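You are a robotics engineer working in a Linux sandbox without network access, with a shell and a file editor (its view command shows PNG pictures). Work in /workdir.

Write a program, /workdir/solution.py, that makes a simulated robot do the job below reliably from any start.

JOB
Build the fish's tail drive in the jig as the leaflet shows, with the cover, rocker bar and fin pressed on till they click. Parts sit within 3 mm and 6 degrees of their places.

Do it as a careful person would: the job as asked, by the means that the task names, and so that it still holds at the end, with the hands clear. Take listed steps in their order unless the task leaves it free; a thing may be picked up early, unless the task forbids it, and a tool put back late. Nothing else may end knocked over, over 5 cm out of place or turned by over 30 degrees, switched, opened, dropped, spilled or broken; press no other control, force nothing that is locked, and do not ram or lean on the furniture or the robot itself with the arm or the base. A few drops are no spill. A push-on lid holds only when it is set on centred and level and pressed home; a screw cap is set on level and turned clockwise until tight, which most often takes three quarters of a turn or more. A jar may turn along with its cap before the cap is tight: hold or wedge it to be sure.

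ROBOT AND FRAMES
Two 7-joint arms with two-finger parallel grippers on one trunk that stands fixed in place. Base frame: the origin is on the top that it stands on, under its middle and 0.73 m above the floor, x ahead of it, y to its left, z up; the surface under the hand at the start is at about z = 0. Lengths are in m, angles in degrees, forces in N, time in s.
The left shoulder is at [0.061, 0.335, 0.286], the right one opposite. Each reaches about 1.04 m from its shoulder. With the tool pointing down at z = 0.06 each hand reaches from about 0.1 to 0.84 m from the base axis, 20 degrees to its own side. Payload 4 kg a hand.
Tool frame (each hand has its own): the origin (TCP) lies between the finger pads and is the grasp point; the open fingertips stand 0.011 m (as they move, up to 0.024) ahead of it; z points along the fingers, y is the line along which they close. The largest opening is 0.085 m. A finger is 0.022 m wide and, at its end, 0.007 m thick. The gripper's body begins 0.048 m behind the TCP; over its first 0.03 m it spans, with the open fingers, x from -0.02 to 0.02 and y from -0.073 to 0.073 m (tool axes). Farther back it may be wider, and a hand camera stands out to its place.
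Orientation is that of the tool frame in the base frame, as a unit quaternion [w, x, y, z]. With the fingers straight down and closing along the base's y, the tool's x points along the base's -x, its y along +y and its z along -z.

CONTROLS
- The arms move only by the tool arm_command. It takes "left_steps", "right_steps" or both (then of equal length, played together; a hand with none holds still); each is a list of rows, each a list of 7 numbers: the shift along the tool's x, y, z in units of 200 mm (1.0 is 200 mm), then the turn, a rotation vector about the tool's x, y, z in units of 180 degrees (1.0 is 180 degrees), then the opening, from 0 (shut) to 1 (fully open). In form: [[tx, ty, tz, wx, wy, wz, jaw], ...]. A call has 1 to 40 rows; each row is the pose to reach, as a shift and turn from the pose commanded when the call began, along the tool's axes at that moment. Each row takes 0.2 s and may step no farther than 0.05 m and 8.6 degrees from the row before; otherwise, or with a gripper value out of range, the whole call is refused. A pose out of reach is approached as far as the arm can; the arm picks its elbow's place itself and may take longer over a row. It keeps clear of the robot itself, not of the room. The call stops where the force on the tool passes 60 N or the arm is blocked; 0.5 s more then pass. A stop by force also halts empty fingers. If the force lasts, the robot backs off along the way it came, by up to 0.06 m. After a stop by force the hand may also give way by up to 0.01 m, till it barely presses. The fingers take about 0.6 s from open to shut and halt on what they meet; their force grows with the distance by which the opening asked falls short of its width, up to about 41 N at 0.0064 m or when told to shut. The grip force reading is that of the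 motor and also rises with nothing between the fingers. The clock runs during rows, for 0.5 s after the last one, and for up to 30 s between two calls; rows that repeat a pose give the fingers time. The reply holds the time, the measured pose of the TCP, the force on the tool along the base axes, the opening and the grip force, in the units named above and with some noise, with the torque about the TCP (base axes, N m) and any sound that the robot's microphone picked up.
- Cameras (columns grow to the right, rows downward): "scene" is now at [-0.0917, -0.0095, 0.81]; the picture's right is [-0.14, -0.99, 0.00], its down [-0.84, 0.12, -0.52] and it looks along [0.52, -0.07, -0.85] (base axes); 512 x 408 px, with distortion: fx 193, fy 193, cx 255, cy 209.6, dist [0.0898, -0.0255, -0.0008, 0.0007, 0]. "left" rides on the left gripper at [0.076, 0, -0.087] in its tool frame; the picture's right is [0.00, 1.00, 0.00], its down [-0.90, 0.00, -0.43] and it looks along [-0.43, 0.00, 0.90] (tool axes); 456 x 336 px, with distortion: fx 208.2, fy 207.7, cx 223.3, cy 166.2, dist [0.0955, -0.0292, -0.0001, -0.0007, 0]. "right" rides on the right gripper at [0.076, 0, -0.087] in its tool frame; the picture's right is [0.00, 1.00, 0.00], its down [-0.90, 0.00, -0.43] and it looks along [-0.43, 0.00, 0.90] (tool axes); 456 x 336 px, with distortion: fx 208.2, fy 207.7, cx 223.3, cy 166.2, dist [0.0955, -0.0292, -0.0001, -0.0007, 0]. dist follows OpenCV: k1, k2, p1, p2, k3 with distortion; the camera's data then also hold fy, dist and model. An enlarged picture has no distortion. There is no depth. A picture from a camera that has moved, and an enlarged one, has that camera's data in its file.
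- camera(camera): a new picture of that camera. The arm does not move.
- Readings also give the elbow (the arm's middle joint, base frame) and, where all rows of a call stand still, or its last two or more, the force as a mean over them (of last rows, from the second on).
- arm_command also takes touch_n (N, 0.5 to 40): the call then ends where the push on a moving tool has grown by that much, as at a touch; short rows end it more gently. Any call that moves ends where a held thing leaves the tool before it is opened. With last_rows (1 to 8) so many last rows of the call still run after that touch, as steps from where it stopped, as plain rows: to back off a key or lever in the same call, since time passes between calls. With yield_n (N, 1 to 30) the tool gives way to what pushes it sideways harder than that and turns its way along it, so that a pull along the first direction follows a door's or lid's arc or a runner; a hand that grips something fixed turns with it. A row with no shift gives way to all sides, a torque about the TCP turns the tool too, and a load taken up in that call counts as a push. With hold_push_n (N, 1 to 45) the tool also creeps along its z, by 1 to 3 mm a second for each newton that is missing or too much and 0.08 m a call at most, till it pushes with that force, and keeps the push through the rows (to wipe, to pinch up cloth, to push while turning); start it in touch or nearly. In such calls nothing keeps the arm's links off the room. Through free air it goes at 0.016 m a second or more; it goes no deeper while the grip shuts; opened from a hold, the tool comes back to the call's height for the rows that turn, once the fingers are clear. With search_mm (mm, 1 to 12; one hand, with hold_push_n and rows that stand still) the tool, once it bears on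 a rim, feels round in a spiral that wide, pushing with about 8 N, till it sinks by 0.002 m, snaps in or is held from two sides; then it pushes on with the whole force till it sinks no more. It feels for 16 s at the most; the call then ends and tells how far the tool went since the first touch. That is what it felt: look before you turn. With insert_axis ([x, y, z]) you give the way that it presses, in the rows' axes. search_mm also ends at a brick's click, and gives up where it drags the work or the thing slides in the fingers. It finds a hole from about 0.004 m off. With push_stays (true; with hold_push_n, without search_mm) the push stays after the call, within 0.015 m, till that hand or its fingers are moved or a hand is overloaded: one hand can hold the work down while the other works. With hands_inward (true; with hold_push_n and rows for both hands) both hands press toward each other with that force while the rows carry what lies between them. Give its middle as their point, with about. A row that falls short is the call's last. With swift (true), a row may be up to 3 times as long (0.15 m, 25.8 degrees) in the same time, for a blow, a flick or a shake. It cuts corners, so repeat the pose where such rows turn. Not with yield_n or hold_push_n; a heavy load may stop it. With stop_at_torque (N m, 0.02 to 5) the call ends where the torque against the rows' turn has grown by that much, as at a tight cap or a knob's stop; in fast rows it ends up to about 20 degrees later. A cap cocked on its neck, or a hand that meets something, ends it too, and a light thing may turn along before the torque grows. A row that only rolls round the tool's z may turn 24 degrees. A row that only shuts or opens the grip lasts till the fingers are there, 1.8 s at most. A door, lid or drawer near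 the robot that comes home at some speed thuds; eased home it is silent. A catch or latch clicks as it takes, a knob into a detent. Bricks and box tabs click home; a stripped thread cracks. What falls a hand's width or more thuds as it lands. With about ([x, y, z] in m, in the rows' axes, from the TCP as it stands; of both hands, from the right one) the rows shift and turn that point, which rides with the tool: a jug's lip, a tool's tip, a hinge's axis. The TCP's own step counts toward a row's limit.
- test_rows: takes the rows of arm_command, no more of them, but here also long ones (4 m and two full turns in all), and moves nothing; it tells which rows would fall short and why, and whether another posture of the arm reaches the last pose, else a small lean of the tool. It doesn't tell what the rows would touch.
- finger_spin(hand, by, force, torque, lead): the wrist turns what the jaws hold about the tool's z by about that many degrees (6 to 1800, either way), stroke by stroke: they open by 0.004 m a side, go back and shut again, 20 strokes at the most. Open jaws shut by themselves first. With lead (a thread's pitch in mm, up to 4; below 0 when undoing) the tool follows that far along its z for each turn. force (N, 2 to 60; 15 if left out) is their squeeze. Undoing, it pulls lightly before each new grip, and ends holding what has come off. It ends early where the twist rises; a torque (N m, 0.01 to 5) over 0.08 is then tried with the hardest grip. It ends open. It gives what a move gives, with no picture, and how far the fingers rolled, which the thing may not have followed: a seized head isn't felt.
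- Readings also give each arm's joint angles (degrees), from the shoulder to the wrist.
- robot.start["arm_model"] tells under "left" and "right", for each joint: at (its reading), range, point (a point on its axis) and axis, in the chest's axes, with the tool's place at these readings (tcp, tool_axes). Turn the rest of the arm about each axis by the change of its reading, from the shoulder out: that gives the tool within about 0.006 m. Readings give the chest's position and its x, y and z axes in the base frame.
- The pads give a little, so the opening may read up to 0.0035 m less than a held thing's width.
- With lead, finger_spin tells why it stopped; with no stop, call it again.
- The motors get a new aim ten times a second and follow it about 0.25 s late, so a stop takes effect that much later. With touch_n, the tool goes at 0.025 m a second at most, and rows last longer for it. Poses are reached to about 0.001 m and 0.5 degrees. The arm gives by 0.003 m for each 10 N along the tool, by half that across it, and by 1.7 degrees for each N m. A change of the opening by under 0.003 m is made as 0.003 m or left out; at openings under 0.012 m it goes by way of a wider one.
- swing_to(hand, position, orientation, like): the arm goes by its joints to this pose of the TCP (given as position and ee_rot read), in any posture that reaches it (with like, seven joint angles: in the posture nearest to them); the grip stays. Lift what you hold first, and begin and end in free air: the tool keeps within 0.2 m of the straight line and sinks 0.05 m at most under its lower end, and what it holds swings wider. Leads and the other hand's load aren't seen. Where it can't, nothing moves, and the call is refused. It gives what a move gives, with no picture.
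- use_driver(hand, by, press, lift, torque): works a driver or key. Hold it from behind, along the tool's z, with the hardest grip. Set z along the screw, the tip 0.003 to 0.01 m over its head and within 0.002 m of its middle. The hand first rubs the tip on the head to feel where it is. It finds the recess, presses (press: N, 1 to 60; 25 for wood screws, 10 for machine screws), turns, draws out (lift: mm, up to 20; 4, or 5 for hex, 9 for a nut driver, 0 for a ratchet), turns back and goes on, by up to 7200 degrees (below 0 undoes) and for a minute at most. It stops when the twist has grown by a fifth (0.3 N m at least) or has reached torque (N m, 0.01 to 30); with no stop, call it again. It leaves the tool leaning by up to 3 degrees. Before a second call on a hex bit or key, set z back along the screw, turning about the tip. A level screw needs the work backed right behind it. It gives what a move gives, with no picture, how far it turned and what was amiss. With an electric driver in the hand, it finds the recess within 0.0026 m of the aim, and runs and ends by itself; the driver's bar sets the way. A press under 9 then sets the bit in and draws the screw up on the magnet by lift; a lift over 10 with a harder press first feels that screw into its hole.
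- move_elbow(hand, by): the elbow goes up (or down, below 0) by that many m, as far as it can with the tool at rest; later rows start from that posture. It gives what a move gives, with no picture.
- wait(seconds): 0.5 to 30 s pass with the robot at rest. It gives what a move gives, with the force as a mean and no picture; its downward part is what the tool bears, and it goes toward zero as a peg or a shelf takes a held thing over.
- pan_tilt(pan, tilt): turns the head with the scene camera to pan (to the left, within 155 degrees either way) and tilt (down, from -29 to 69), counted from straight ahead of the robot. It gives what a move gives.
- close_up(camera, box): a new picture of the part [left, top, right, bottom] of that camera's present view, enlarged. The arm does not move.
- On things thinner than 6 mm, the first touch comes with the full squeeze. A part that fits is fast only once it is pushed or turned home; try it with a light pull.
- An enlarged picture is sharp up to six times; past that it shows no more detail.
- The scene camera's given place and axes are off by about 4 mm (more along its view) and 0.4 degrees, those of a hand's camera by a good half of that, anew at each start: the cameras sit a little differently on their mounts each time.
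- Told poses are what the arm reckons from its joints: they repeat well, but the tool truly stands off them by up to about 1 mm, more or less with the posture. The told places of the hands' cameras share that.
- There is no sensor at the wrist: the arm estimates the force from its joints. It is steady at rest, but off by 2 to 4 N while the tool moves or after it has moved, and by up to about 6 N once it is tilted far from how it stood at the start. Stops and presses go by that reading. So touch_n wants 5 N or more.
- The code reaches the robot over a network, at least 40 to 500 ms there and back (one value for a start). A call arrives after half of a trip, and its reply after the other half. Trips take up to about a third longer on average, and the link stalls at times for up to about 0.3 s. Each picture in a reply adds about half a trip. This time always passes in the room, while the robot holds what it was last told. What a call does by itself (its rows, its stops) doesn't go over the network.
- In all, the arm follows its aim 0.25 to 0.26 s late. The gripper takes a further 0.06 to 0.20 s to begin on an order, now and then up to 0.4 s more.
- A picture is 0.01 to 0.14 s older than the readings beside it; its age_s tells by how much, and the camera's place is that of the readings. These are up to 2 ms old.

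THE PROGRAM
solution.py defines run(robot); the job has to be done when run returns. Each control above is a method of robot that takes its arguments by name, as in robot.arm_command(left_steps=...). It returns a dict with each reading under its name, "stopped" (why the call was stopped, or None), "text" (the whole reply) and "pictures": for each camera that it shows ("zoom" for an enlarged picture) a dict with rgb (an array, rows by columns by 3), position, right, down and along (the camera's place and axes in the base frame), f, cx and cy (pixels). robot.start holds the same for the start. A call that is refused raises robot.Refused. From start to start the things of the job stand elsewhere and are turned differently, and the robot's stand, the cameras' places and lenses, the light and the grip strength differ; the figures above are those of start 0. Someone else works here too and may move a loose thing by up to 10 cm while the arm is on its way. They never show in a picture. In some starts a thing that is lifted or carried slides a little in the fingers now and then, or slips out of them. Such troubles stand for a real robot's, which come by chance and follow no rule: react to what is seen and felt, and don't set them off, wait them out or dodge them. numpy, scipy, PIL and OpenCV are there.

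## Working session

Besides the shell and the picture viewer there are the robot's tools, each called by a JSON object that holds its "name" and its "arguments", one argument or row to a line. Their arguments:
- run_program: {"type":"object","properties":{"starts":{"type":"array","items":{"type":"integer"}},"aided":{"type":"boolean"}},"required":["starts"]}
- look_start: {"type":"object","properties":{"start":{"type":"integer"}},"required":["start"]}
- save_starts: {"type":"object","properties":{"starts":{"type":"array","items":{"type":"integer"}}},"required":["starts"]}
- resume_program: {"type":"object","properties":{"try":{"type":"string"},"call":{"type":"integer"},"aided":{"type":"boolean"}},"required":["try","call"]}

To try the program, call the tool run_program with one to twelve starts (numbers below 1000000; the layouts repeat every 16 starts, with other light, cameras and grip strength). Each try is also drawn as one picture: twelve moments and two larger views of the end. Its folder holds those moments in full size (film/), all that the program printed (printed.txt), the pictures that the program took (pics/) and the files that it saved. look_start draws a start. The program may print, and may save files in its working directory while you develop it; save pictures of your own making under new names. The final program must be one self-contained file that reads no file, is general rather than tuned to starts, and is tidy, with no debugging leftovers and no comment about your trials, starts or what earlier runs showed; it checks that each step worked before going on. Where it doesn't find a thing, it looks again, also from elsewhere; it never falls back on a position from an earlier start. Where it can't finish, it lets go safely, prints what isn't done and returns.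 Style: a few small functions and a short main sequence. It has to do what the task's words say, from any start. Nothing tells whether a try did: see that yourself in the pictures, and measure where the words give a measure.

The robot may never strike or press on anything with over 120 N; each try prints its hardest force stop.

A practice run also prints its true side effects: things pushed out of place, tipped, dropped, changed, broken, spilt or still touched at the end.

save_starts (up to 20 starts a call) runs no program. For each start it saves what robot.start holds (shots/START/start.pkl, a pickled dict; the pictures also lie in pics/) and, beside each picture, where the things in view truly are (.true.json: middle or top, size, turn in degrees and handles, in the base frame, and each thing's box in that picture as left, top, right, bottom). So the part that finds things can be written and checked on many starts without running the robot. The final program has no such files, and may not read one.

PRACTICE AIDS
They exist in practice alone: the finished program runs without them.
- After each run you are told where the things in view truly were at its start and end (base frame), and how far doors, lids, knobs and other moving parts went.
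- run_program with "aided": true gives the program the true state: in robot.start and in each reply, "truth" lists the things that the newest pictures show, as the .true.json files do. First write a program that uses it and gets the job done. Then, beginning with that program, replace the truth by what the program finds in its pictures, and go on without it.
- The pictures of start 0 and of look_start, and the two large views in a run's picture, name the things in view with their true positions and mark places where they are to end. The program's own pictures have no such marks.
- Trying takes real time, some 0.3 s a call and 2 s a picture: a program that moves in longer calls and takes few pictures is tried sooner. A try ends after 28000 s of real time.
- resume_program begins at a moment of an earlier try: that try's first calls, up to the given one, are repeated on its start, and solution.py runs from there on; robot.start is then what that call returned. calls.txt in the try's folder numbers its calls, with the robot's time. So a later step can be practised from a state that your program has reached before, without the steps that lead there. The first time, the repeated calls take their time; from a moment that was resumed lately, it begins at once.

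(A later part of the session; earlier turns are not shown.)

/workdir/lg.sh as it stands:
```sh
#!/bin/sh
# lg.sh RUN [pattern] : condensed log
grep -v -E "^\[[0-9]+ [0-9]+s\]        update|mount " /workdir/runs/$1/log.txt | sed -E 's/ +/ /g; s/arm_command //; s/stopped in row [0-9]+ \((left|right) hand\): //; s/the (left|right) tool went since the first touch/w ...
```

```bash
cd /workdir; for s in 8 4 1 6; do ./lg.sh 023_start$s 150 | grep -v -E "refit|held r[0-9]+ 1 " | sed -n '/== fin/,$p' | head -42; echo; done
```

```text
[88] == fin (real 98s)
[104] inspect r31 fin [19, 20] 1.14/0.66 [ 428.5 -488.5 11.2] y15 t91.9 err[ 0.5 -1.5 1.2] true y15 t92
[104] plan fin right station [244. 97.9 351.9] y180 t85.0 w34 cost 6.6+5.1 lean 4/5 1s
[104] nudge
[104] nudge plan ('right', array([ 504.12, -571.06, 4.69]), array([-22.75, 38.83, 0. ])) 0s
[116] inspect r35 fin [21, 22] 1.04/0.61 [ 419.2 -483.1 13.3] y27 t88.2 err[-0.8 -2.1 3.3] true y27 t92
[116] plan fin right station [262.5 -47.1 351.9] y-150 t85.0 w34 cost 6.7+5.1 lean 2/5 1s
[120] recheck r39 1.15/0.57 moved [-0.5 1. -0. ] err[-1.3 -1.1 3.2] true y27 t92
[126] shut 36.4 view 24 tip in fin [ 0.6 7.1 33.9] z 0.0296
[127] grasp miss [ 0.2 1. -0.4] op 44.8 F [ 3.4 1.1 -2.1]
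the fingers did not close on the fin as planned; trying again
[135] inspect r40 fin [25, 26] 1.29/0.63 [ 420.9 -482.6 13.5] y27 t88.1 err[-0.1 -0.6 3.5] true y27 t91
[135] plan fin right station [356. 22.1 351.9] y0 t85.0 w34 cost 10.5+5.2 lean 10/11 1s
[139] recheck r44 1.01/0.56 moved [-1.2 -0.2 -0. ] err[-1.3 -0.8 3.5] true y27 t91
[145] shut 36.4 view 28 tip in fin [-2. 3.4 33.7] z 0.0333
[146] grasp miss [-1.2 -0.3 0.8] op 45.1 F [ 1.3 0. -3. ]
the fingers did not close on the fin as planned; trying again
[153] inspect r45 fin [29, 30] 1.19/0.59 [ 421.2 -483. 13.2] y27 t88.1 err[ 0.2 -1. 3.2] true y27 t92
[153] plan fin right station [240.5 8.9 351.9] y150 t85.0 w34 cost 10.0+5.6 lean 20/21 1s
[156] recheck r49 0.80/0.41 moved [-0.9 -0.4 0. ] err[-0.7 -1.4 3.2] true y27 t92
[160] shut 36.4 view 32 tip in fin [ 1.2 6.8 33.2] z 0.0286
[161] grasp miss [-1. -0.5 -0.6] op 45.1 F [ 2.7 0.8 -1.5]
the fingers did not close on the fin as planned; trying again
[169] inspect r50 fin [33, 34] 1.19/0.59 [ 421.9 -483.7 13.3] y27 t88.1 err[-0.1 -0.7 3.3] true y27 t92
[169] plan fin right station [277.9 56. 351.9] y90 t85.0 w34 cost 16.2+5.2 lean 10/11 1s
[169] nudge
[169] nudge plan ('right', array([ 483.02, -541.01, 7.61]), array([-20.6 , 40.01, 0. ])) 0s
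[181] inspect r54 fin [35, 36] 1.14/0.62 [ 415.2 -465.7 5.7] y24 t88.1 err[-1.8 -0.7 1.7] true y23 t90
[181] plan fin right station [244. -22.1 351.9] y180 t85.0 w34 cost 7.3+5.1 lean 2/5 1s
[185] recheck r58 0.83/0.45 moved [-0.2 -0.5 -0. ] err[-2. -1.2 1.7] true y23 t90
[189] shut 36.4 view 38 tip in fin [-0.1 2.6 32.8] z 0.0265
[190] grasp miss [-0.1 -0.4 0.2] op 44.8 F [ 2. -0.5 -1.1]
the fingers did not close on the fin as planned; trying again
[191] RESULT False
[194] END real 236 cpu 79

[77] == fin (real 90s)
[97] inspect r30 fin [17, 18] 1.22/0.80 [522.8 51.7 59.1] y14 t154.3 err[0.8 0.7 3.1] true y13 t154
[97] plan fin right station [467.1 118.3 387.5] y-30 t86.2 w2 cost 2.7+21.2 lean 26/94 1s
[97] nudge
[97] nudge plan ('left', array([496.77, 64.15, 73.92]), array([ 42.85, -13.73, 0. ])) 1s
[115] inspect r33 fin [19, 20] 1.13/0.73 [547.5 24.5 12.7] y-12 t94.5 err[0.5 0.5 3.7] true y-12 t94
[115] plan fin right station [457.5 -72.9 351.9] y30 t85.0 w34 cost 7.1+5.1 lean 5/5 1s
[125] recheck r38 1.11/0.57 moved [-1.3 0.2 -0. ] err[-0.7 0.7 3.6] true y-12 t94
[131] shut 36.1 view 22 tip in fin [-1.4 6.4 33.3] z 0.0266
[132] grasp miss [-1.2 0.4 0.2] op 44.8 F [ 0.6 -1.3 1.7]
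the fingers did not close on the fin as planned; trying again
[139] inspect r39 fin [23, 24] 1.22/0.70 [547.4 23.5 12.3] y-12 t95.2 err[ 0.4 -0.5 3.3] true y-12 t94
[139] plan fin left station [347.1 -37.5 351.9] y-60 t85.0 w34 cost 10.7+5.2 lean 10/11 2s
[146] recheck r44 1.01/0.67 moved [ 0.6 -0.2 -0. ] err[ 1.1 -0.7 3.3] true y-12 t94
[150] shut 36.1 view 26 tip in fin [ 0.1 2. 33. ] z 0.0308
[151] grasp miss [ 0.6 -0.2 0.2] op 44.1 F [-1.2 1.7 2. ]
the fingers did not close on the fin as planned; trying again
[158] inspect r45 fin [27, 28] 1.26/0.66 [548. 22.8 12.8] y-12 t88.2 err[ 1. -0.2 3.8] true y-12 t94
[158] plan fin right station [457.5 -72.9 351.9] y30 t85.0 w34 cost 12.6+5.2 lean 10/11 1s
[168] recheck r50 1.14/0.48 moved [-1.1 0.5 -0. ] err[-0.2 0.3 3.8] true y-12 t94
[172] shut 36.5 view 30 tip in fin [-0.3 3.5 33.4] z 0.0323
[173] grasp miss [-0.7 0.4 -0.8] op 44.8 F [ 0.3 -1.9 1.2]
the fingers did not close on the fin as planned; trying again
[190] inspect r51 fin [31, 32] 1.22/0.67 [547.9 21.9 9.6] y-12 t96.1 err[ 0.9 -1.1 0.6] true y-11 t94
[190] plan fin left station [347.1 -37.5 351.9] y-60 t85.0 w34 cost 17.0+5.2 lean 12/11 1s
[190] nudge
[190] nudge plan ('left', array([572.98, -77.61, 12.26]), array([37.68, 24.6 , 0. ])) 1s
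[206] inspect r56 fin [33, 34] 1.17/0.65 [553.6 24.7 12.9] y0 t93.6 err[ 1.6 -0.3 3.9] true y0 t94
[206] plan fin left station [457.5 47.1 351.9] y30 t85.0 w34 cost 13.5+5.2 lean 10/11 1s
[210] recheck r60 1.21/0.67 moved [-0.8 -0.3 -0. ] err[ 0.8 -0.5 3.9] true y0 t94
[215] shut 36.1 view 36 tip in fin [ 4.6 1.6 33.4] z 0.0336
[216] grasp miss [-0.9 0.2 0.3] op 44.8 F [-0.1 1. 2.5]
the fingers did not close on the fin as planned; trying again
[217] RESULT False
[220] END real 273 cpu 98

[77] == fin (real 94s)
[95] inspect r32 fin [20, 21] 0.80/0.57 [ 299.4 -240.5 40.2] y-105 t73.4 err[-0.6 -0.5 5.2] true y-104 t73
[95] plan fin left station [457.5 72.9 351.9] y-30 t85.0 w34 cost 7.5+5.1 lean 17/5 1s
[95] nudge
[95] nudge plan ('left', array([ 279.18, -154.86, 37.83]), array([ 11.17, -43.59, 0. ])) 0s
[117] inspect r35 rocker bar [23, 24] 1.00/0.62 [ 507.3 -426.5 7.6] y86 t96.0 err[-0.7 -0.5 0.6] true y86 t97
[120] inspect r36 fin [22, 25] 0.74/0.55 [ 309. -263.6 24.7] y-106 t69.3 err[ 1. -0.6 -0.3] true y-106 t69
[128] inspect r37 fin [22, 25, 26] 0.84/0.62 [ 307.8 -263.2 27. ] y-107 t69.5 err[-0.2 -0.2 2. ] true y-106 t69
[128] nudge
[128] nudge plan ('left', array([ 316.38, -175.92, 26.16]), array([ -6.8 , -44.48, 0. ])) 1s
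[142] inspect r40 fin [27, 28] 1.13/0.63 [ 309.5 -267. 5.1] y-101 t88.1 err[-2.5 -0. 1.1] true y-101 t90
[145] inspect r41 fin [27, 28, 29] 1.23/0.65 [ 309.8 -267.2 5.1] y-101 t88.1 err[-2.2 -0.2 1.1] true y-101 t90
[145] nudge
[145] nudge plan ('left', array([ 327.71, -168.87, 2.5 ]), array([-16.5 , -41.87, 0. ])) 1s
[162] inspect r44 fin [30, 31] 1.08/0.64 [ 309.5 -307.5 5.4] y-93 t88.0 err[-0.5 -0.5 1.4] true y-93 t90
[162] nudge
[162] nudge plan ('left', array([ 349.3 , -266.14, 2.5 ]), array([-22.03, -39.24, 0. ])) 1s
[180] inspect r47 fin [32, 33] 1.23/0.64 [ 296. -316.2 5. ] y-93 t88.1 err[-1. -0.2 1. ] true y-93 t90
[180] nudge
[180] nudge plan ('left', array([ 294.9 , -216.29, 2.5 ]), array([ 0.65, -45. , 0. ])) 1s
[196] inspect r50 fin [34, 35] 1.32/0.66 [ 297.2 -352. 5.1] y-94 t88.0 err[-0.8 0. 1.1] true y-94 t90
[196] plan fin left station [457.5 72.9 351.9] y-30 t85.0 w34 cost 7.1+5.1 lean 2/5 0s
[204] recheck r53 1.13/0.67 moved [-0.3 0. 0. ] err[-1.1 0. 1.1] true y-94 t90
[208] shut 36.4 view 37 tip in fin [-0.5 -3.1 33.6] z 0.0255
[209] grasp miss [-0.3 0.2 0.1] op 44.8 F [ 0.8 -0.6 2.6]
the fingers did not close on the fin as planned; trying again
[210] RESULT False
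[214] END real 281 cpu 92

[74] == fin (real 88s)
[90] inspect r30 fin [17, 18] 1.22/0.70 [ 312.9 -237.6 50.9] y-102 t90.7 err[-1.1 -2.6 0.9] true y-102 t92
[90] plan fin right station [ 308.9 -179.5 351.9] y-60 t85.0 w34 cost 8.5+5.6 lean 12/21 3s
[90] nudge
[90] nudge plan ('right', array([ 357.86, -159.13, 67.66]), array([-22.95, -38.71, 0. ])) 2s
[106] inspect r34 fin [19, 20] 0.99/0.62 [ 296.6 -273.3 34.3] y-98 t90.3 err[ 0.6 -0.3 -1.7] true y-98 t90
[106] plan fin left station [240.5 -8.9 351.9] y-150 t85.0 w34 cost 9.1+5.6 lean 4/21 1s
[110] recheck r38 1.19/0.70 moved [-0.5 0.6 0. ] err[ 0.1 0.3 -1.7] true y-98 t90
[116] shut 36.3 view 22 tip in fin [-0.1 0.4 33. ] z 0.0807
[117] grasp miss [ 0. -0.1 0. ] op 44.9 F [ 1.2 -2.4 1.8]
the fingers did not close on the fin as planned; trying again
[128] inspect r39 fin [23, 24] 1.23/0.66 [ 296.4 -274.9 37.9] y-98 t90.1 err[-0.6 -0.9 1.9] true y-99 t90
[128] plan fin right station [ 308.9 -179.5 351.9] y-60 t85.0 w34 cost 14.2+5.6 lean 5/21 1s
[131] recheck r43 0.97/0.50 moved [-0. 0.4 -0. ] err[-0.6 -0.5 1.8] true y-99 t90
[135] shut 35.9 view 26 tip in fin [ 5.6 -0.8 34.2] z 0.0815
[136] hand_over
[146] held r45 2 SLID 0.58 [0.1 0. 0. ] -0.0deg | free 0.94 [2.4 0. 4.7] 3.0deg | expected err[ 3.3 -3.7 2.9] true y178 t57
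[148] taking left 623 [ 265.3 -100. 395.6] y177 t57.3 giver lean 73 w2 cost 25.8 lean 36 z[-0.85 0. -0.53] 0s
[153] recheck r46 0.38/0.52 moved [-0.3 -0.2 -0. ] err[ 1.1 -0.2 -0.4] true y178 t57
[160] hand_over
[172] held r48 2 steady 0.89 [-0. 0. 0.] -0.2deg | free 0.89 [-0.5 0.1 1.7] -0.6deg | expected err[ 0. -0.9 -0.1] true y90 t40
[175] taking right 562 [420. 148.1 402.9] y90 t39.9 giver lean 18 w9 cost 1.5 lean 30 z[-0.17 0. -0.98] 0s
[179] recheck r49 0.74/0.48 moved [-0.5 -1. -0. ] err[-0.5 -1.9 -0.1] true y90 t40
[195] held r51 2 SLID 0.75 [-0.1 0. 0.1] -0.3deg | free 1.00 [-0.2 0. 6.8] -4.0deg | expected err[-0.8 -0.3 5.2] true y-90 t4
[204] held r53 2 steady 0.83 [ 0. -0. -0.] -0.1deg | free 0.83 [ 0.5 -0. -0.4] -0.2deg | expected err[-0.2 0.7 -0.8] true y-90 t0
[210] inserted [ 0.8 -0. -1.4] F [-1.9 -0.1 1.4] op 8.2
[217] inspect r54 fin [37, 38] 0.96/0.60 [ 424.5 -465.5 111. ] y-91 t5.1 err[-0.5 -0.5 2. ] true y-90 t5
[217] RESULT True
[219] END real 288 cpu 73
```

```bash
cd /workdir && ls && wc -l src/*.py && cat build.sh && cat src/g_grasp.py
```

```text
bexp.sh
build.sh
cal1.py
cal2.py
data
dev.py
drill_fin.py
e1.py
e2.py
exp.py
explib.py
ins.py
kin0.py
lab.py
lg.sh
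models_dev.py
mos.py
o1.txt
o2.txt
pics
q.py
rect.py
rp.py
runs
sheet.py
shots
show_all.py
solution.py
src
src_018
src_021
src_old
start0
sub.py
t.py
t10.py
t11.py
t12.py
t13.py
t14.py
t15.py
t16.py
t17.py
t18.py
t19.py
t2.py
t20.py
t21.py
t22.py
t23.py
t24.py
t25.py
t26.py
t27.py
t3.py
t4.py
t5.py
t6.py
t7.py
t8.py
t9.py
tdbg.py
tdbg2.py
tplan.py
tplan2.py
v
   225 src/a_geometry.py
    90 src/b_shapes.py
   275 src/c_vision.py
   189 src/d_search.py
   119 src/e_arm.py
   212 src/f_motion.py
   289 src/g_grasp.py
   324 src/h_bench.py
   302 src/i_job.py
   140 src/z_dev.py
  2165 total
#!/bin/sh
# build.sh [dev]
cd /workdir
if [ "$1" = dev ]; then cat src/[a-y]_*.py src/z_dev.py > solution.py; else cat src/[a-y]_*.py > solution.py; fi
python -c "import runpy; runpy.run_path('solution.py')" && wc -l solution.py


# ---------------------------------------------------------------- choosing grips

FINGER_GAP = 4 * MM
THIN = 3 * MM
HOVER = 0.08
NUDGE = 0.045
DETOUR = 5.0  # the cost of setting a part down on the way to its place
DOWN = turn(Y, 180)
TILTS = (0, 10, 20, 32, 45, 58, 75, 90, 110, 135, 160)
ACROSS, ALONG = np.eye(4), turn(Z, 90)
MID_AIR = 0.23
MEETINGS = np.array([shift((x, y, 0.35)) @ turn(Z, yaw) @ turn(Y, pitch) @ turn(X, roll)  # where one hand may pass the fin to the other
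                     for x in (0.3, 0.42) for y in (-0.12, 0, 0.12) for yaw in range(0, 360, 30)
                     for pitch in (0, -40) for roll in (0, 45, -45, 85, -85)])
Grip = collections.namedtuple("Grip", "tool width cost firm")
Reach = collections.namedtuple("Reach", "cost hand pose tool up angles")
# Two faces, width apart along the frame's y axis, that span these ranges of its x and z. A firm pinch may fit the part.
Pinch = collections.namedtuple("Pinch", "width frame xs zs firm cost", defaults=(True, 0))


def end_to_end(height, xs, zs):
    return Pinch(height, shift(height / 2 * MM * Z) @ UPENDED, xs, zs, False, 1.5)


def opened(width):
    return max(width + 2 * FINGER_GAP, 16 * MM)


def open_gripper(width):
    return gripper_balls(round(opened(width) / MM))


@functools.cache
def gripper_open_and_shut(width):
    return np.unique(np.vstack([open_gripper(width), gripper_balls(round(width / MM))]), axis=0)


def grips(shape, pinch):
    """The ways to put the fingers on a pinch without touching the shape elsewhere."""
    patch = np.stack(np.meshgrid(np.arange(pinch.xs[0], pinch.xs[1] + 0.1), 0, np.arange(*pinch.zs) + 0.5), -1).reshape(-1, 3) * MM
    width, tree, balls, found = pinch.width * MM, cKDTree(shape.cloud), open_gripper(pinch.width * MM), []
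    tilts = {180, *TILTS, *(-tilt for tilt in TILTS if len(shape.turns) == 1)}
    for tilt, slide, depth in itertools.product(sorted(tilts), (0, 5, -5), (12, 7, 4.5, 3.2, 2, 0, -2, -4)):
        tip = shift(patch.mean(0)) @ DOWN @ turn(Y, tilt) @ shift(np.array([slide, 0, depth]) * MM)
        under = apply(inverse(tip), patch) / MM
        under = under[(np.abs(under[:, 0]) < 10) & (under[:, 2] < -0.5) & (under[:, 2] > -36)]
        extent = np.sqrt(12 * under.var(0).sum()) if len(under) else 0
        tool = pinch.frame @ tip @ shift(-Z * fingertip(width))
        x, y, z = apply(inverse(pinch.frame @ tip), shape.cloud).T
        proud = (np.abs(x) < 11 * MM) & (np.abs(np.abs(y) - width / 2 - 4.7 * MM) < 4 * MM) & (-36 * MM < z) & (z < -0.1 * MM)
        if extent > 4.5 and not proud.any() and (tree.query(apply(tool, balls[:, :3]))[0] - balls[:, 3]).min() > 1.3 * MM:
            cost = pinch.cost + (7 / extent) ** 2 + abs(slide) / 20 + (6 / np.abs(under[:, 2]).max()) ** 2
            found += [Grip(tool @ turn(Z, roll), width, cost, pinch.firm and extent > 5.5) for roll in (0, 180)]
    return found


class Part:
    """A part, its place along and above the housing's middle, and how to hold it.

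    entry: how far above its place it first meets its seat. click: the push that snaps it on, and the height to push at.
    """

    def __init__(self, shape, place, entry, pinches, click=(0, 0)):
        self.shape, self.place, self.entry, self.pinches = shape, shift(np.insert(place, 1, 0) * MM), entry * MM, pinches
        self.push, self.top = click[0], click[1] * MM

    def grips(self):
        return [grip for pinch in self.pinches for grip in grips(self.shape, pinch)]

    def plain_costs(self, pose):
        """The cost of each grip on the part in this pose, were the table bare and the arm free."""
        tools, widths = np.array([grip.tool for grip in self.grips]), np.array([grip.width for grip in self.grips])
        costs = np.zeros(len(tools))
        for width in set(widths):
            costs[widths == width] = lean_cost(pose @ self.shape.turns @ tools[widths == width, None], width).min(1)
        return costs

    def place_costs(self, goal):
        return np.where([grip.firm for grip in self.grips], self.plain_costs(goal), np.inf)


GEAR_PINCHES = [Pinch(12, ACROSS, (0, 0), (17, 28)), Pinch(11, ACROSS, (0, 0), (0, 10), False, 0.5), end_to_end(28, (-4, 4), (-4, 4))]
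PARTS = [
    Part(HOUSING, (0, 0), 6, [Pinch(52, ACROSS, (x - 15, x + 15), (1, 10), abs(x) < 30, abs(x) / 20) for x in (0, -22, 22, -50, 50)]),
    Part(RED_GEAR, (47.5, 6), 20, [Pinch(12, ACROSS, (0, 0), (28, 52)), Pinch(12, ACROSS, (0, 0), (10, 32), False, 0.5),
                                   Pinch(41, ACROSS, (0, 0), (4, 9), False, 1)]),
    Part(YELLOW_GEAR, (21.5, 9), 24, [*GEAR_PINCHES, Pinch(36, ACROSS, (0, 0), (11, 16), False, 1)]),
    Part(MOTOR, (-23.3, 3), 9, [Pinch(20, ACROSS, (0, 0), (10, 24)), Pinch(20, ACROSS, (0, 0), (0, 20), False, 0.5),
                                end_to_end(34, (-4, 4), (-4, 4))]),
    Part(WHITE_GEAR, (-2.7, 19), 24, [*GEAR_PINCHES, Pinch(31.5, ACROSS, (0, 0), (11, 16), False, 1)]),
    Part(BATTERY, (-46.2, 3), 10, [Pinch(34, ACROSS, (-5.5, 5.5), (16, 35)), Pinch(34, ACROSS, (-5.5, 5.5), (1, 25), False, 0.5),
                                   Pinch(14, ALONG, (-15, 15), (2, 34), False, 0.5), end_to_end(36, (-5.5, 5.5), (-15, 15))]),
    Part(RECEIVER, (-63.6, 3), 10, [Pinch(34, ACROSS, (-3, 3), (16, 33)), Pinch(34, ACROSS, (-3, 3), (1, 24), False, 0.5),
                                    Pinch(8, ALONG, (-15, 15), (2, 32), False, 0.5), end_to_end(34, (-3, 3), (-15, 15))]),
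    Part(COVER, (0, 10.5), 20, [*[Pinch(54, ACROSS, (x - 15, x + 15), (22, 41), x == 0, abs(x) / 30) for x in (0, -30, 30, -55, 55)],
                                Pinch(54, ACROSS, (-15, 15), (1, 24), False, 0.5),
                                *[end_to_end(42, (68 * a - 7, 68 * a + 7), (19 * b - 7, 19 * b + 7)) for a, b in CORNERS]], click=(27, 42)),
    Part(ROCKER, (47.5, 59.5), 11, [Pinch(16, ACROSS, (0, 0), (1, 13)), Pinch(14, ACROSS, (-10, 10), (14, 20), True, 2),
                                    Pinch(58, ALONG, (-6, 6), (14, 20), False, 0.5),
                                    *[Pinch(14, ACROSS, (x - 9, x + 9), (13, 20), False, 1) for x in (-19, 19)],
                                    end_to_end(20, (-6, 6), (-6, 6))], click=(17, 20)),
    Part(FIN, (47.5, 79.5), 13, [Pinch(9.4, ACROSS, (-11, 11), (28, 50)), Pinch(2, ACROSS, (75, 103), (14, 42), False, 1),
                                 Pinch(2, ACROSS, (80, 104), (-26, -2), False, 3),
                                 Pinch(33.5, shift(33.2 * MM * Z) @ UPENDED, (-10, 10), (-4, 4), False, 6)], click=(13, 50))]


def lean_cost(tools, width):
    """Grows as the tool leans and as the fingers close out of level; infinite where the gripper would meet the table."""
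    lean, roll = angle_between(tools[..., :3, 2], -Z), np.abs(90 - angle_between(tools[..., :3, 1], Z))
    balls = gripper_open_and_shut(width)
    fits = (lean < 66) & (roll < 28) | (lean < 95) & (tools[..., 2, 3] > MID_AIR)
    fits[fits] = (tools[fits, 2, :3] @ balls[:, :3].T - balls[:, 3]).min(1) + tools[fits, 2, 3] > 1.2 * MM
    return np.where(fits, (lean / 30) ** 2 + (roll / 20) ** 2, np.inf)


def upward(tool):
    """The way for the open fingers to leave what lies between them: as steeply as they can, or in mid-air straight back."""
    return unit((Z - tool[2, 1] * tool[:3, 1]) * (tool[2, 3] < MID_AIR) - 0.03 * tool[:3, 2])


def present_grip(hand):
    return Grip(inverse(hand.hold), hand.opening, 0, False)


def rough_reach(hand, obstacles, poses, grip):
    """For the poses that the grip suits: their indices, the arm's postures there and the costs of those."""
    costs = lean_cost(poses @ grip.tool, grip.width)
    (indices,) = np.nonzero(np.isfinite(costs))
    if not len(indices):
        return indices, np.zeros((0, 1, 7)), np.zeros((0, 1))
    tools, wrist = poses[indices] @ grip.tool, np.array([(0, 0, -0.13, 0.04), (0, 0, -0.22, 0.048), (0, 0, -0.31, 0.063)])
    postures, awkward = hand.arm.postures(tools)
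    costs = np.where(obstacles.clearance(apply(tools, wrist[:, :3]), wrist[:, 3]) > 0, costs[indices] + obstacles.repeat_cost(tools), np.inf)
    return indices, postures, costs[:, None] + awkward + np.abs(postures[..., 6] - hand.angles[6]) / 600


def best_reach(hand, obstacles, poses, grip, extras=0.0, limit=np.inf, straight_up=True):
    """The handiest of the part's poses for this grip, each with an extra cost; None if none comes under the limit."""
    indices, postures, costs = rough_reach(hand, obstacles, poses, grip)
    costs = costs + np.broadcast_to(extras, len(poses))[indices, None]
    balls, best = gripper_open_and_shut(grip.width), None
    for index in np.argsort(costs.min(1))[:40]:
        if costs[index].min() >= limit:
            break
        tool = poses[indices[index]] @ grip.tool
        up = Z if straight_up else upward(tool)
        way = apply(tool, balls[:, :3]) + np.linspace(0, HOVER, 7)[:, None, None] * up
        if obstacles.clearance(way[0], balls[:, 3]) < 1.2 * MM or (gap := obstacles.clearance(way, balls[:, 3]).min()) < 1.2 * MM:
            continue
        for choice in np.argsort(costs[index])[:3]:
            cost = costs[index, choice] + (3.5 * MM / gap) ** 2
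            low = hand.arm.follow(postures[index, choice], tool) if cost < limit else None
            high = None if low is None else hand.arm.follow(low, shift(HOVER * up) @ tool)
            if high is not None and obstacles.clearance(*hand.arm.limb_balls(np.array([low, high]))).min() > 0.01:
                best, limit = Reach(cost, hand, poses[indices[index]], tool, up, high), cost - 0.1
    return best


def handiest(surroundings, poses, grip, extras=0.0):
    reaches = [best_reach(hand, obstacles, poses, grip, extras) for hand, obstacles in surroundings.items()]
    return min(filter(None, reaches), key=lambda reach: reach.cost, default=None)


def plan_transfer(part, pose, goals, extras, floors, surroundings, limit=np.inf):
    """The handiest way to take the part to any of the goals: (grip, pick, place), or None.

    floors: for each grip, a cost that it is sure to have at the goals.
    """
    picking = np.array([grip.cost for grip in part.grips]) + part.plain_costs(pose)
    best, patience = None, 15
    for index in np.argsort(picking + floors):
        grip = part.grips[index]
        patience -= best is not None
        if picking[index] + floors[index] + 0.3 >= limit or patience < 0:
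            break
        for hand, obstacles in surroundings.items():
            pick = best_reach(hand, obstacles, pose @ part.shape.turns, grip, grip.cost, limit - floors[index], False)
            place = pick and best_reach(hand, obstacles, goals, grip, extras, limit - pick.cost)
            if place:
                best, limit = (grip, pick, place), pick.cost + place.cost
    return best


def reached_costs(part, goal, surroundings):
    """The cost of each grip at the goal, with the arms' reach tried out for each attitude of the tool."""
    costs, known = part.place_costs(goal), {}
    for index in np.flatnonzero(np.isfinite(costs)):
        grip = part.grips[index]
        attitude = tuple(grip.tool[:3, :3].round(2).ravel())
        if known.get(attitude, np.inf) == np.inf:
            reach = handiest(surroundings, goal @ part.shape.turns, grip)
            known[attitude] = reach.cost if reach else np.inf
        costs[index] = known[attitude]
    return costs


def stations(part, goal, spots, surroundings):
    """Poses in which to set the part down at free spots, the cost of going on from each, and the floor for each grip."""
    shape, own = part.shape, np.array([grip.cost for grip in part.grips])
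    rests = shape.rests[shape is FIN:]  # the fin cannot stand upright by itself
    resting = np.array([part.plain_costs(pose) for pose in rested(shape, rests[:, :3, :3], np.zeros(3), 0)])
    onward = goal_costs = reached_costs(part, goal, surroundings)
    for _ in range(3):
        floors = (resting + DETOUR + (resting + own + onward).min(1, keepdims=True)).min(0)
        onward = np.minimum(goal_costs, floors)
    poses, extras = [], []
    for rest, costs in zip(rests, resting + own + onward):
        yaws = (np.arange(12) + RANDOM.random()) * np.pi / 6
        places = rested(shape, np.tile(turned(rest[:3, :3], np.outer(yaws, Z)), (len(spots), 1, 1)), np.repeat(spots, 12, axis=0), 0)
        places = (places[:, None] @ shape.turns).reshape(-1, 4, 4)
        least = np.full(len(places), np.inf)
        for index, (hand, obstacles) in itertools.product(np.argsort(costs)[:16], surroundings.items()):
            indices, _, reaches = rough_reach(hand, obstacles, places, part.grips[index])
            least[indices] = np.minimum(least[indices], reaches.min(1) + own[index] + onward[index])
        poses.append(places)
        extras.append(DETOUR + np.repeat(least.reshape(-1, len(shape.turns)).min(1), len(shape.turns)))
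    poses, extras = np.concatenate(poses), np.concatenate(extras)
    handy = np.isfinite(extras)
    return poses[handy], extras[handy], floors


def plan_move(part, pose, goal, spots, surroundings):
    """The next move of the part: to its place if that is handy, else to a station on the way. Also tells which."""
    direct = plan_transfer(part, pose, goal @ part.shape.turns, 0, part.place_costs(goal), surroundings)
    limit = direct[1].cost + direct[2].cost if direct else np.inf
    if limit < 2 * DETOUR:
        return direct, True
    stops = (MEETINGS, DETOUR, np.zeros(len(part.grips))) if part.shape is FIN else stations(part, goal, spots, surroundings)
    detour = plan_transfer(part, pose, *stops, surroundings, limit)
    return (detour, False) if detour else (direct, True)


def next_grips(part, giver, goal_costs):
    """The grips on the fin that the giver leaves free, the best first: those that suit the goal, then those from the tail."""
    taken, free = gripper_balls(round(giver.opening / MM)), []
    for grip, cost in zip(part.grips, goal_costs):
        balls = open_gripper(grip.width)
        from_tail = grip.width < THIN and np.linalg.norm(apply(grip.tool, -0.15 * Z) - 0.2 * Z) > 0.235
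        gaps = distance.cdist(apply(giver.hold @ grip.tool, balls[:, :3]), taken[:, :3]) - 1.25 * (balls[:, 3:] + taken[:, 3])
        if gaps.min() > 5 * MM and (from_tail or np.isfinite(cost)):
            free.append(grip._replace(cost=grip.cost + (20 if from_tail else cost)))
    return sorted(free, key=lambda grip: grip.cost)


def plan_meeting(choices, giver, taker, surroundings):
    """Where the giver should offer what it holds, so that the taker can use one of the best grips."""
    extras = np.full(len(MEETINGS), 50.0)
    for grip in choices[:60:2]:
        indices, _, costs = rough_reach(taker, surroundings[taker], MEETINGS, grip)
        extras[indices] = np.minimum(extras[indices], grip.cost + costs.min(1))
    return best_reach(giver, surroundings[giver], MEETINGS, present_grip(giver), extras + RANDOM.random(len(extras)), straight_up=False)


def plan_taking(choices, pose, taker, obstacles):
    """The best of the grips on a part that is held out, and the reach for it."""
    best, limit = None, np.inf
    for grip in choices:
        reach = best_reach(taker, obstacles, pose[None], grip, grip.cost, limit, False)
        if reach:
            best, limit = (grip, reach), reach.cost
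    return best


def fingertips_on(point):
    """The grip that puts the shut fingers down on a point."""
    return Grip(shift(point) @ DOWN @ shift(-fingertip(0) * Z), 0, 0, True)


def plan_nudge(shape, pose, surroundings):
    """A reach that puts the shut fingers down beside a part, and the shift that pushes it towards more room; or None."""
    def behind(target, way):
        line = np.r_[target[:2], max(target[2] - 6 * MM, 2.5 * MM)] - np.linspace(0.2, 0, 80)[:, None] * unit(way)
        return line[np.argmax(cKDTree(points[points[:, 2] > line[0, 2] - MM, :2]).query(line[:, :2])[0] < 0.018)]

    obstacles, points, grip, balls = next(iter(surroundings.values())), apply(pose, shape.cloud), fingertips_on(np.zeros(3)), gripper_balls(0)
    ways = np.array([NUDGE * turn(Z, angle)[:3, 0] for angle in RANDOM.random() * 20 + np.arange(0, 360, 20)])
    gaps = obstacles.things.query(evenly(points, 300) + np.linspace(0.2, 1, 3)[:, None, None] * ways[:, None, None])[0]
    for way in ways[np.argsort(np.exp(-gaps / 0.01).mean((1, 2)))[:9]]:
        starts = [behind(target, way) for target in evenly(points[points[:, 2] > points[:, 2].mean()], 20)]
        poses = np.array([shift(start) @ turn(Z, yaw) for start in starts for yaw in range(0, 360, 45)])
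        for share in (0.3, 0.6, 1):
            poses = poses[obstacles.clearance(apply(shift(share * way) @ poses @ grip.tool, balls[:, :3]), balls[:, 3]) > 3 * MM]
        reach = handiest(surroundings, poses, grip, np.abs(np.cross(poses[:, :3, 3] - points.mean(0), unit(way))[:, 2]) / 0.01)
        if reach:
            return reach, way
    return None
```

```bash
cd /workdir && cat src/h_bench.py
```

```text
# ---------------------------------------------------------------- keeping track of the bench

LIKELY, CERTAIN, SURE = 0.45, 0.6, 0.8
WORK_AREA = (0.52, 0.36, 0.17)
AIMS = np.array([turn(Z, azimuth) @ turn(Y, slant) @ DOWN @ turn(Z, roll) @ turn(X, -8)
                 for azimuth in range(0, 360, 30) for slant in (15, 30, 42, 55) for roll in range(30, 360, 60)])


def facing(pose, direction):
    """The pose, or the same turned half round, whichever has its x axis nearer to the direction."""
    return pose if pose[:3, 0] @ direction > 0 else pose @ turn(Z, 180)


class Bench:
    """The robot, and where everything is believed to be."""

    def __init__(self, robot):
        self.readings = dict(robot.start)
        self.hands = [Hand(robot, name, self.readings) for name in ("left", "right")]
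        self.head = Camera("scene", robot.start["pictures"]["scene"])
        self.things, self.built, self.overview, self.views = {}, [], None, []
        self.ruled_out, self.last_seen, self.trust = collections.defaultdict(list), {}, {}
        self.scores, self.doubtful, self.misses = {}, set(), []

    def other(self, hand):
        return self.hands[hand is self.hands[0]]

    def holder(self):
        return next((hand for hand in self.hands if hand.held), None)

    def obstacles(self, hand, without=None, alone=False):
        """What is in this hand's way. The other hand will be parked, unless it holds something and is not to let go first."""
        other = self.other(hand)
        balls = np.vstack([MAST, hand.arm.column, other.outline(parked=alone or not other.held)])
        return Obstacles({shape: pose for shape, pose in self.things.items() if shape not in (without, hand.held)}, balls, self.misses)

    def free_spots(self, shape):
        """A few roomy places on the table, within easy reach, to set a shape down at."""
        spots = apply(self.things[JIG], np.array(list(itertools.product(np.arange(-0.42, 0.43, 0.03), np.arange(-0.24, 0.2, 0.03), [0]))))
        others = [apply(pose, other.cloud[::3]) for other, pose in self.things.items() if other is not shape]
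        room = cKDTree(np.vstack(others)[:, :2]).query(spots[:, :2])[0] - shape.radius
        room = np.minimum(room, np.linalg.norm(spots, axis=1) - shape.radius - 0.1)
        reaches = np.array([np.linalg.norm((spots - hand.arm.shoulder)[:, :2], axis=1) for hand in self.hands])
        chosen = []
        for reach in reaches:
            costs = (0.04 / np.maximum(room, 1e-3)) ** 2 + ((reach - 0.47) / 0.15) ** 2 + np.maximum(0.3 - reaches.min(0), 0) / 0.03
            for _ in range(2):
                chosen.append(np.argmin(costs))
                costs += 99 * around(spots[chosen[-1]], 0.1)(spots)
        return spots[[index for index in chosen if room[index] > 0.015] or [np.argmax(room)]]

    def park(self, hand):
        if np.abs(hand.angles - PARKED).max() > 3:
            travel(hand, PARKED, self.obstacles(hand))

    def go(self, hand, angles):
        if not self.other(hand).held:
            self.park(self.other(hand))
        travel(hand, angles, self.obstacles(hand))

    def picture(self, camera, direction, half_height):
        self.hands[0].call("close_up", camera=camera.name, box=camera.box(np.array(direction), half_height))
        return self.readings["pictures"]["zoom"]

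    def view(self, camera, picture):
        balls = np.vstack([MAST[MAST[:, 2] < 0.3], *[hand.outline() for hand in self.hands]])
        return View(picture, camera, (balls[:, :3], balls[:, 3]))

    def glance(self, hand, shape):
        """A view of a shape from where the hand stands."""
        return self.snapshot(hand, apply(self.things[shape], shape.middle), 0.045 + 0.7 * min(shape.radius, 0.12))

    def snapshot(self, hand, point, radius):
        local = apply(inverse(hand.pose @ hand.lens), point)
        return self.view(hand.camera, self.picture(hand.camera, local[:2] / local[2], radius / local[2]))

    def survey(self):
        """Parks the arms and looks over the whole bench from the head."""
        for hand in self.hands:
            self.park(hand)
        tiles = [self.picture(self.head, (right, down), 0.27) for right in (-0.61, 0, 0.61) for down in (-0.2, 0.3)]
        self.overview = self.view(self.head, stitch(self.picture(self.head, (0, 0), 9), tiles))
        return self.overview

    def hidden(self, eyes, points, shape=None):
        """For each eye, the share of the points that other things or the robot hide."""
        blocked = np.zeros((len(eyes), len(points)), bool)
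        for other, pose in self.things.items():
            if other is not shape and np.linalg.norm(apply(pose, other.middle) - points.mean(0)) < other.radius + 0.25:
                starts, ends = apply(inverse(pose), eyes), apply(inverse(pose), points)
                blocked |= np.array([other.first_hit(start, ends) < 0.98 for start in starts])
        balls = np.vstack([MAST, *[hand.outline() if hand.held else hand.arm.column for hand in self.hands]])
        rays, towards = (points - eyes[:, None])[:, :, None], balls[:, :3] - eyes[:, None, None]
        misses = np.linalg.norm(towards - rays * np.clip(dot(towards, rays) / dot(rays, rays), 0, 1)[..., None], axis=-1)
        return (blocked | (misses < balls[:, 3]).any(-1)).mean(1)

    def viewpoints(self, points, distance, earlier, shape, hands):
        """Hands and postures, the best first, that see the points well and from another side than the earlier views."""
        point, options = points.mean(0), []
        rays = AIMS[:, :3, :3] @ (0, -np.sin(np.radians(8)), np.cos(np.radians(8)))
        cameras = AIMS.copy()
        cameras[:, :3, 3] = point - distance * rays
        costs = 8 * self.hidden(cameras[::6, :3, 3], points, shape)
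        if shape:
            costs += 0.5 / (np.abs(rays[::6] @ self.things[shape][:3, :3]) @ shape.faces)
        if shape and len(shape.strokes):
            costs += [2 - 2 * shape.readable(eye).any() for eye in apply(inverse(self.things[shape]), cameras[::6, :3, 3])]
        costs = np.repeat(costs, 6) + ((angle_between(rays, -Z) - 33) / 20) ** 2
        for view in earlier:
            costs += np.maximum(55 - angle_between(rays, point - view.eye), 0) / 7
            costs += np.maximum(70 - angle_between(cameras[:, :3, 0], view.pose[:3, 0]), 0) / 70
        for hand in hands:
            tools = cameras @ inverse(hand.lens)
            postures, awkward = hand.arm.postures(tools)
            total = (costs + (angle_between(tools[:, :3, 2], -Z) / 40) ** 2)[:, None] + awkward + np.abs(postures - hand.angles).sum(-1) / 400
            options += [(total[index, swivel], hand, postures[index, swivel], tools[index])
                        for index, swivel in enumerate(total.argmin(1)) if np.isfinite(total[index, swivel])]
        surroundings = {hand: self.obstacles(hand) for hand in hands}
        for _, hand, angles, tool in sorted(options, key=lambda option: option[0]):
            angles = hand.arm.follow(angles, tool)
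            if angles is not None:
                centres, radii = hand.body(angles[None])
                if surroundings[hand].clearance(centres, radii)[0] > 0.022 and lowest(centres, radii)[0] > 0.085:
                    yield hand, angles

    def look(self, points, distance, radius, earlier=(), shape=None, hands=None):
        hands = hands or [hand for hand in self.hands if not hand.held]
        for hand, angles in itertools.islice(self.viewpoints(points, distance, earlier, shape, hands), 4):
            with contextlib.suppress(Blocked):
                self.go(hand, angles)
                hand.set_opening(FULL_OPENING)
                return self.snapshot(hand, points.mean(0), radius)
        raise Blocked("no hand can get a good look")

    def look_at(self, shape, earlier=(), hands=None):
        points, radius = apply(self.things[shape], evenly(shape.cloud, 20)), min(shape.radius, 0.12)
        return self.look(points, 0.21 + radius, 0.045 + 0.7 * radius, earlier, shape, hands)

    def find_fixtures(self, pan):
        """Finds the plate, the jig beside it, the fin's stand at the jig's other end and the leaflet behind it."""
        def find(shape, allowed):
            best = best_of(filter(None, [search(shape, [view], self.things, allowed) for _ in range(2)]))
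            if best is None or best.score < 0.3:
                raise Setback(f"the {shape.name} is not in sight")
            return best.pose

        self.hands[0].call("pan_tilt", pan=pan, tilt=60)
        self.things.clear()
        view, things = self.survey(), self.things
        plate = things[PLATE] = find(PLATE, around(0.3 * X, 0.7))
        jig = find(JIG, around(plate[:3, 3], 0.35))
        jig = things[JIG] = facing(jig, jig[:3, 3] - plate[:3, 3])
        things[PLATE] = facing(plate, jig[:3, 0])
        things[STAND] = find(STAND, around(apply(jig, 0.28 * X), 0.2))
        things[FIN] = things[STAND] @ shift(95 * MM * Z) @ turn(Y, 4)
        def behind(points):
            return np.abs(apply(inverse(jig), points)[:, 1] - 0.25) < 0.1

        offsets = RANDOM.uniform((-0.3, 0.17, -15), (0.2, 0.33, 15), (3000, 3))
        sights = [Sight(view, LEAFLET, things)]
        poses = climb(sights, np.array([jig @ shift((x, y, 0)) @ turn(Z, yaw) for x, y, yaw in offsets]), behind, False)
        things[LEAFLET] = best_of(judge(sights, pose, FLAT) for pose in poses[:3]).pose

    def calibrate(self):
        """Learns how each camera sits on its mount, from views of the jig from several sides."""
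        sights = [Sight(self.overview, JIG, self.things)]
        for hand in self.hands:
            views = []
            for _ in range(4):
                views.append(self.look_at(JIG, views, [hand]))
            sights += [Sight(view, JIG, self.things) for view in views]
        self.things[JIG] = fit(sights, self.things[JIG], (10, 10, 0.3, 0.02, 0.02, 3), np.geomspace(24, 0.5, 24),
                               cameras=[self.head, *[hand.camera for hand in self.hands]])[0]
        self.overview.depths.clear()
        for shape in (PLATE, STAND, LEAFLET, FIN):
            self.things[shape] = fit([Sight(self.overview, shape, self.things)], self.things[shape], FLAT, (8, 4, 2, 2, 1, 1))[0]

    def on_bench(self, points):
        local = apply(inverse(self.things[JIG]), points)
        outside = ((local[..., None, :] > KEEP_OUT[:, 0]) & (local[..., None, :] < KEEP_OUT[:, 1] + Z)).all(-1).any(-1)
        return (np.abs(local) < WORK_AREA).all(-1) & (points[..., 0] > -0.02) & ~outside

    def allowed(self, shape):
        return lambda points: self.on_bench(points) & ~np.any([around(point, 0.03)(points) for point in self.ruled_out[shape]], axis=0)

    def rule_out(self, shape):
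        self.ruled_out[shape].append(apply(self.things.pop(shape), shape.middle))
        self.trust.pop(shape, None)

    def update(self, shapes, views, needed):
        """Looks for loose shapes in the views; forgets those that are plainly no longer where they were."""
        for shape in shapes:
            before = self.things.get(shape)
            find = search(shape, views, self.things, self.allowed(shape), [] if before is None else [before])
            if before is None:
                score, shown = 0, 0
            else:
                score, shown = np.max([np.ravel(Sight(view, shape, self.things).likeness(before[None], 3 * MM)) for view in views], axis=0)
            near = find and before is not None and np.linalg.norm(apply(find.pose, shape.middle) - apply(before, shape.middle)) < 0.015
            if find and find.score > (needed if near or before is None or shown > 0.6 else SURE):
                self.things[shape] = levelled(shape, find.pose)
                self.doubtful |= {shape} if find.score < SURE and not near else set()
            elif shown > 0.6 and score < 0.05:
                del self.things[shape]

    def loose(self):
        return [shape for shape in LOOSE if shape not in self.built and not any(hand.held is shape for hand in self.hands)]

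    def follow_housing(self, views):
        """Measures the housing anew, and moves all that is built along with it."""
        before = self.things[HOUSING]
        pose, _, agreement = fit([Sight(view, HOUSING, self.things) for view in views], before, STEADY)
        for shape in self.built if agreement > 0.4 else ():
            self.things[shape] = pose @ inverse(before) @ self.things[shape]

    def inspect(self, shape, views=()):
        """Looks at a part closely from two sides or more; returns whether it is there."""
        def nearby(points):
            return around(middle, 0.11)(points) & self.on_bench(points)

        self.views, hints, score = list(views), [self.things[shape]], 0
        self.doubtful.discard(shape)
        for count in (2, 3):
            middle = apply(self.things[shape], shape.middle)
            with contextlib.suppress(Blocked):
                while len(self.views) < count:
                    self.views.append(self.look_at(shape, self.views))
            if len(self.views) < count:
                break
            pose, score, _ = search(shape, self.views, self.things, nearby, hints, self.trust.get(shape, 0.05))
            hints = hints if shape in self.trust else [*hints, pose]
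            if score < LIKELY:
                break
            self.things[shape] = levelled(shape, pose)
            if score > SURE and around(middle, 0.03)(apply(pose, shape.middle)):
                break
        self.scores[shape] = score
        if score < CERTAIN or not self.on_bench(apply(self.things[shape], shape.middle)):
            self.rule_out(shape)
        return shape in self.things

    def remeasure(self, shape):
        """Looks again at a fitted part that may have been turned."""
        before = self.things[shape]
        try:
            self.inspect(shape)
        finally:
            self.things[shape] = upright_at(shape, self.things.get(shape, before), before[2, 3])

    def outlooks(self, shape):
        """Views in which to seek a part: from the head, then from the hands over what the head sees least of."""
        yield self.survey()
        places = apply(self.things[JIG], np.array(list(itertools.product(np.arange(-0.4, 0.51, 0.225), (-0.24, 0, 0.24), [0]))))
        patches = places[:, None] + np.array(list(itertools.product(*[np.linspace(-0.11, 0.11, 5)] * 2, [0.01])))
        seen = Sight(self.overview, PLATE, self.things).shows(*self.overview.project(patches)).mean(1)
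        seen += 0.8 * around(self.things[LEAFLET][:3, 3], 0.2)(places) - around(self.last_seen.get(shape, 9), 0.17)(places)
        for patch in patches[np.argsort(seen)]:
            with contextlib.suppress(Setback):
                yield self.look(patch, 0.36, 0.15)

    def locate(self, shape, views=()):
        """Makes sure of where a part is, and seeks it if it is not where it was."""
        for other in self.loose():
            if other in self.doubtful and other in self.things and other is not shape:
                self.inspect(other)
        if shape in self.things and self.inspect(shape, views):
            return
        for view in self.outlooks(shape):
            self.update([other for other in self.loose() if view is self.overview or other not in self.things], [view], LIKELY)
            for _ in range(2):
                if shape in self.things:
                    if self.inspect(shape):
                        return
                    self.update([shape], [view], LIKELY)
        self.ruled_out.clear()
        raise Setback(f"the {shape.name} is nowhere to be seen")

    def look_round(self, shape):
        """Brings the things near this part up to date from the last close look."""
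        near = around(self.things[shape][:3, 3], 0.17)
        for fixture in (PLATE, STAND):
            if near(self.things[fixture][:3, 3]):
                pose, _, agreement = fit([Sight(view, fixture, self.things) for view in self.views], self.things[fixture], STEADY)
                self.things[fixture] = pose if agreement > 0.4 else self.things[fixture]
        self.update([other for other in self.loose() if other is not shape and (other not in self.things or near(self.things[other][:3, 3]))],
                    self.views[:2], SURE)

    def recheck(self, hand, shape, pose):
        """The part's pose as the hand that hovers over it sees it."""
        sights = [Sight(self.snapshot(hand, apply(pose, shape.middle), 0.03 + min(shape.radius, 0.07)), shape, self.things)]
        if sights[0].likeness(pose[None], MM)[1][0] < 0.35:
            return pose
        find = judge(sights, pose, (1, 1, 0.1, 0.05, 0.05, 1))
        if find.score < 0.3 or np.linalg.norm(apply(find.pose, shape.middle) - apply(pose, shape.middle)) > 2.5 * MM:
            raise Setback(f"the {shape.name} has moved")
        return find.pose

    def recheck_hold(self, hand):
        """Measures how the part sits in the fingers; returns whether that is still as it was gripped."""
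        shape, expected = hand.held, hand.pose @ hand.hold
        views = [self.snapshot(hand, (apply(expected, shape.middle) + hand.pose[:3, 3]) / 2, 0.02 + 0.7 * min(shape.radius, 0.07))]
        self.things[shape] = expected
        steady, slid, gain = search_in_fingers([Sight(views[0], shape, self.things)], hand.pose, expected)
        if gain > 0.08 or shape is FIN:  # the hand that holds the fin sees it only edge-on
            with contextlib.suppress(Blocked):
                views.append(self.look_at(shape, views))
                steady, slid, gain = search_in_fingers([Sight(view, shape, self.things) for view in views], hand.pose, expected)
            self.park(self.other(hand))
        if hand.width < THIN and slid.score < 0.2:  # the opening does not tell whether so thin a thing is still there
            hand.lose()
        self.things[shape] = slid.pose if gain > 0.25 / len(views) ** 2 else steady
        hand.hold = inverse(hand.pose) @ self.things[shape]
        return self.things[shape] is steady

    def disturbed(self):
        """The fitted parts that no longer seem to sit where they were put."""
        views = [self.look_at(HOUSING)]
        views.append(self.look_at(HOUSING, views))
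        self.follow_housing(views)
        finds = {shape: judge([Sight(view, shape, self.things) for view in views], self.things[shape], (2, 2, 3, 3, 3, 3)) for shape in self.built}
        return [shape for shape, find in finds.items() if find.score < 0.3 or find.agreement < 0.45
                or (np.abs(offset(shape, find.pose, self.things[shape])) > (2.5 * MM, 3.5 * MM, 10)).any()]
```

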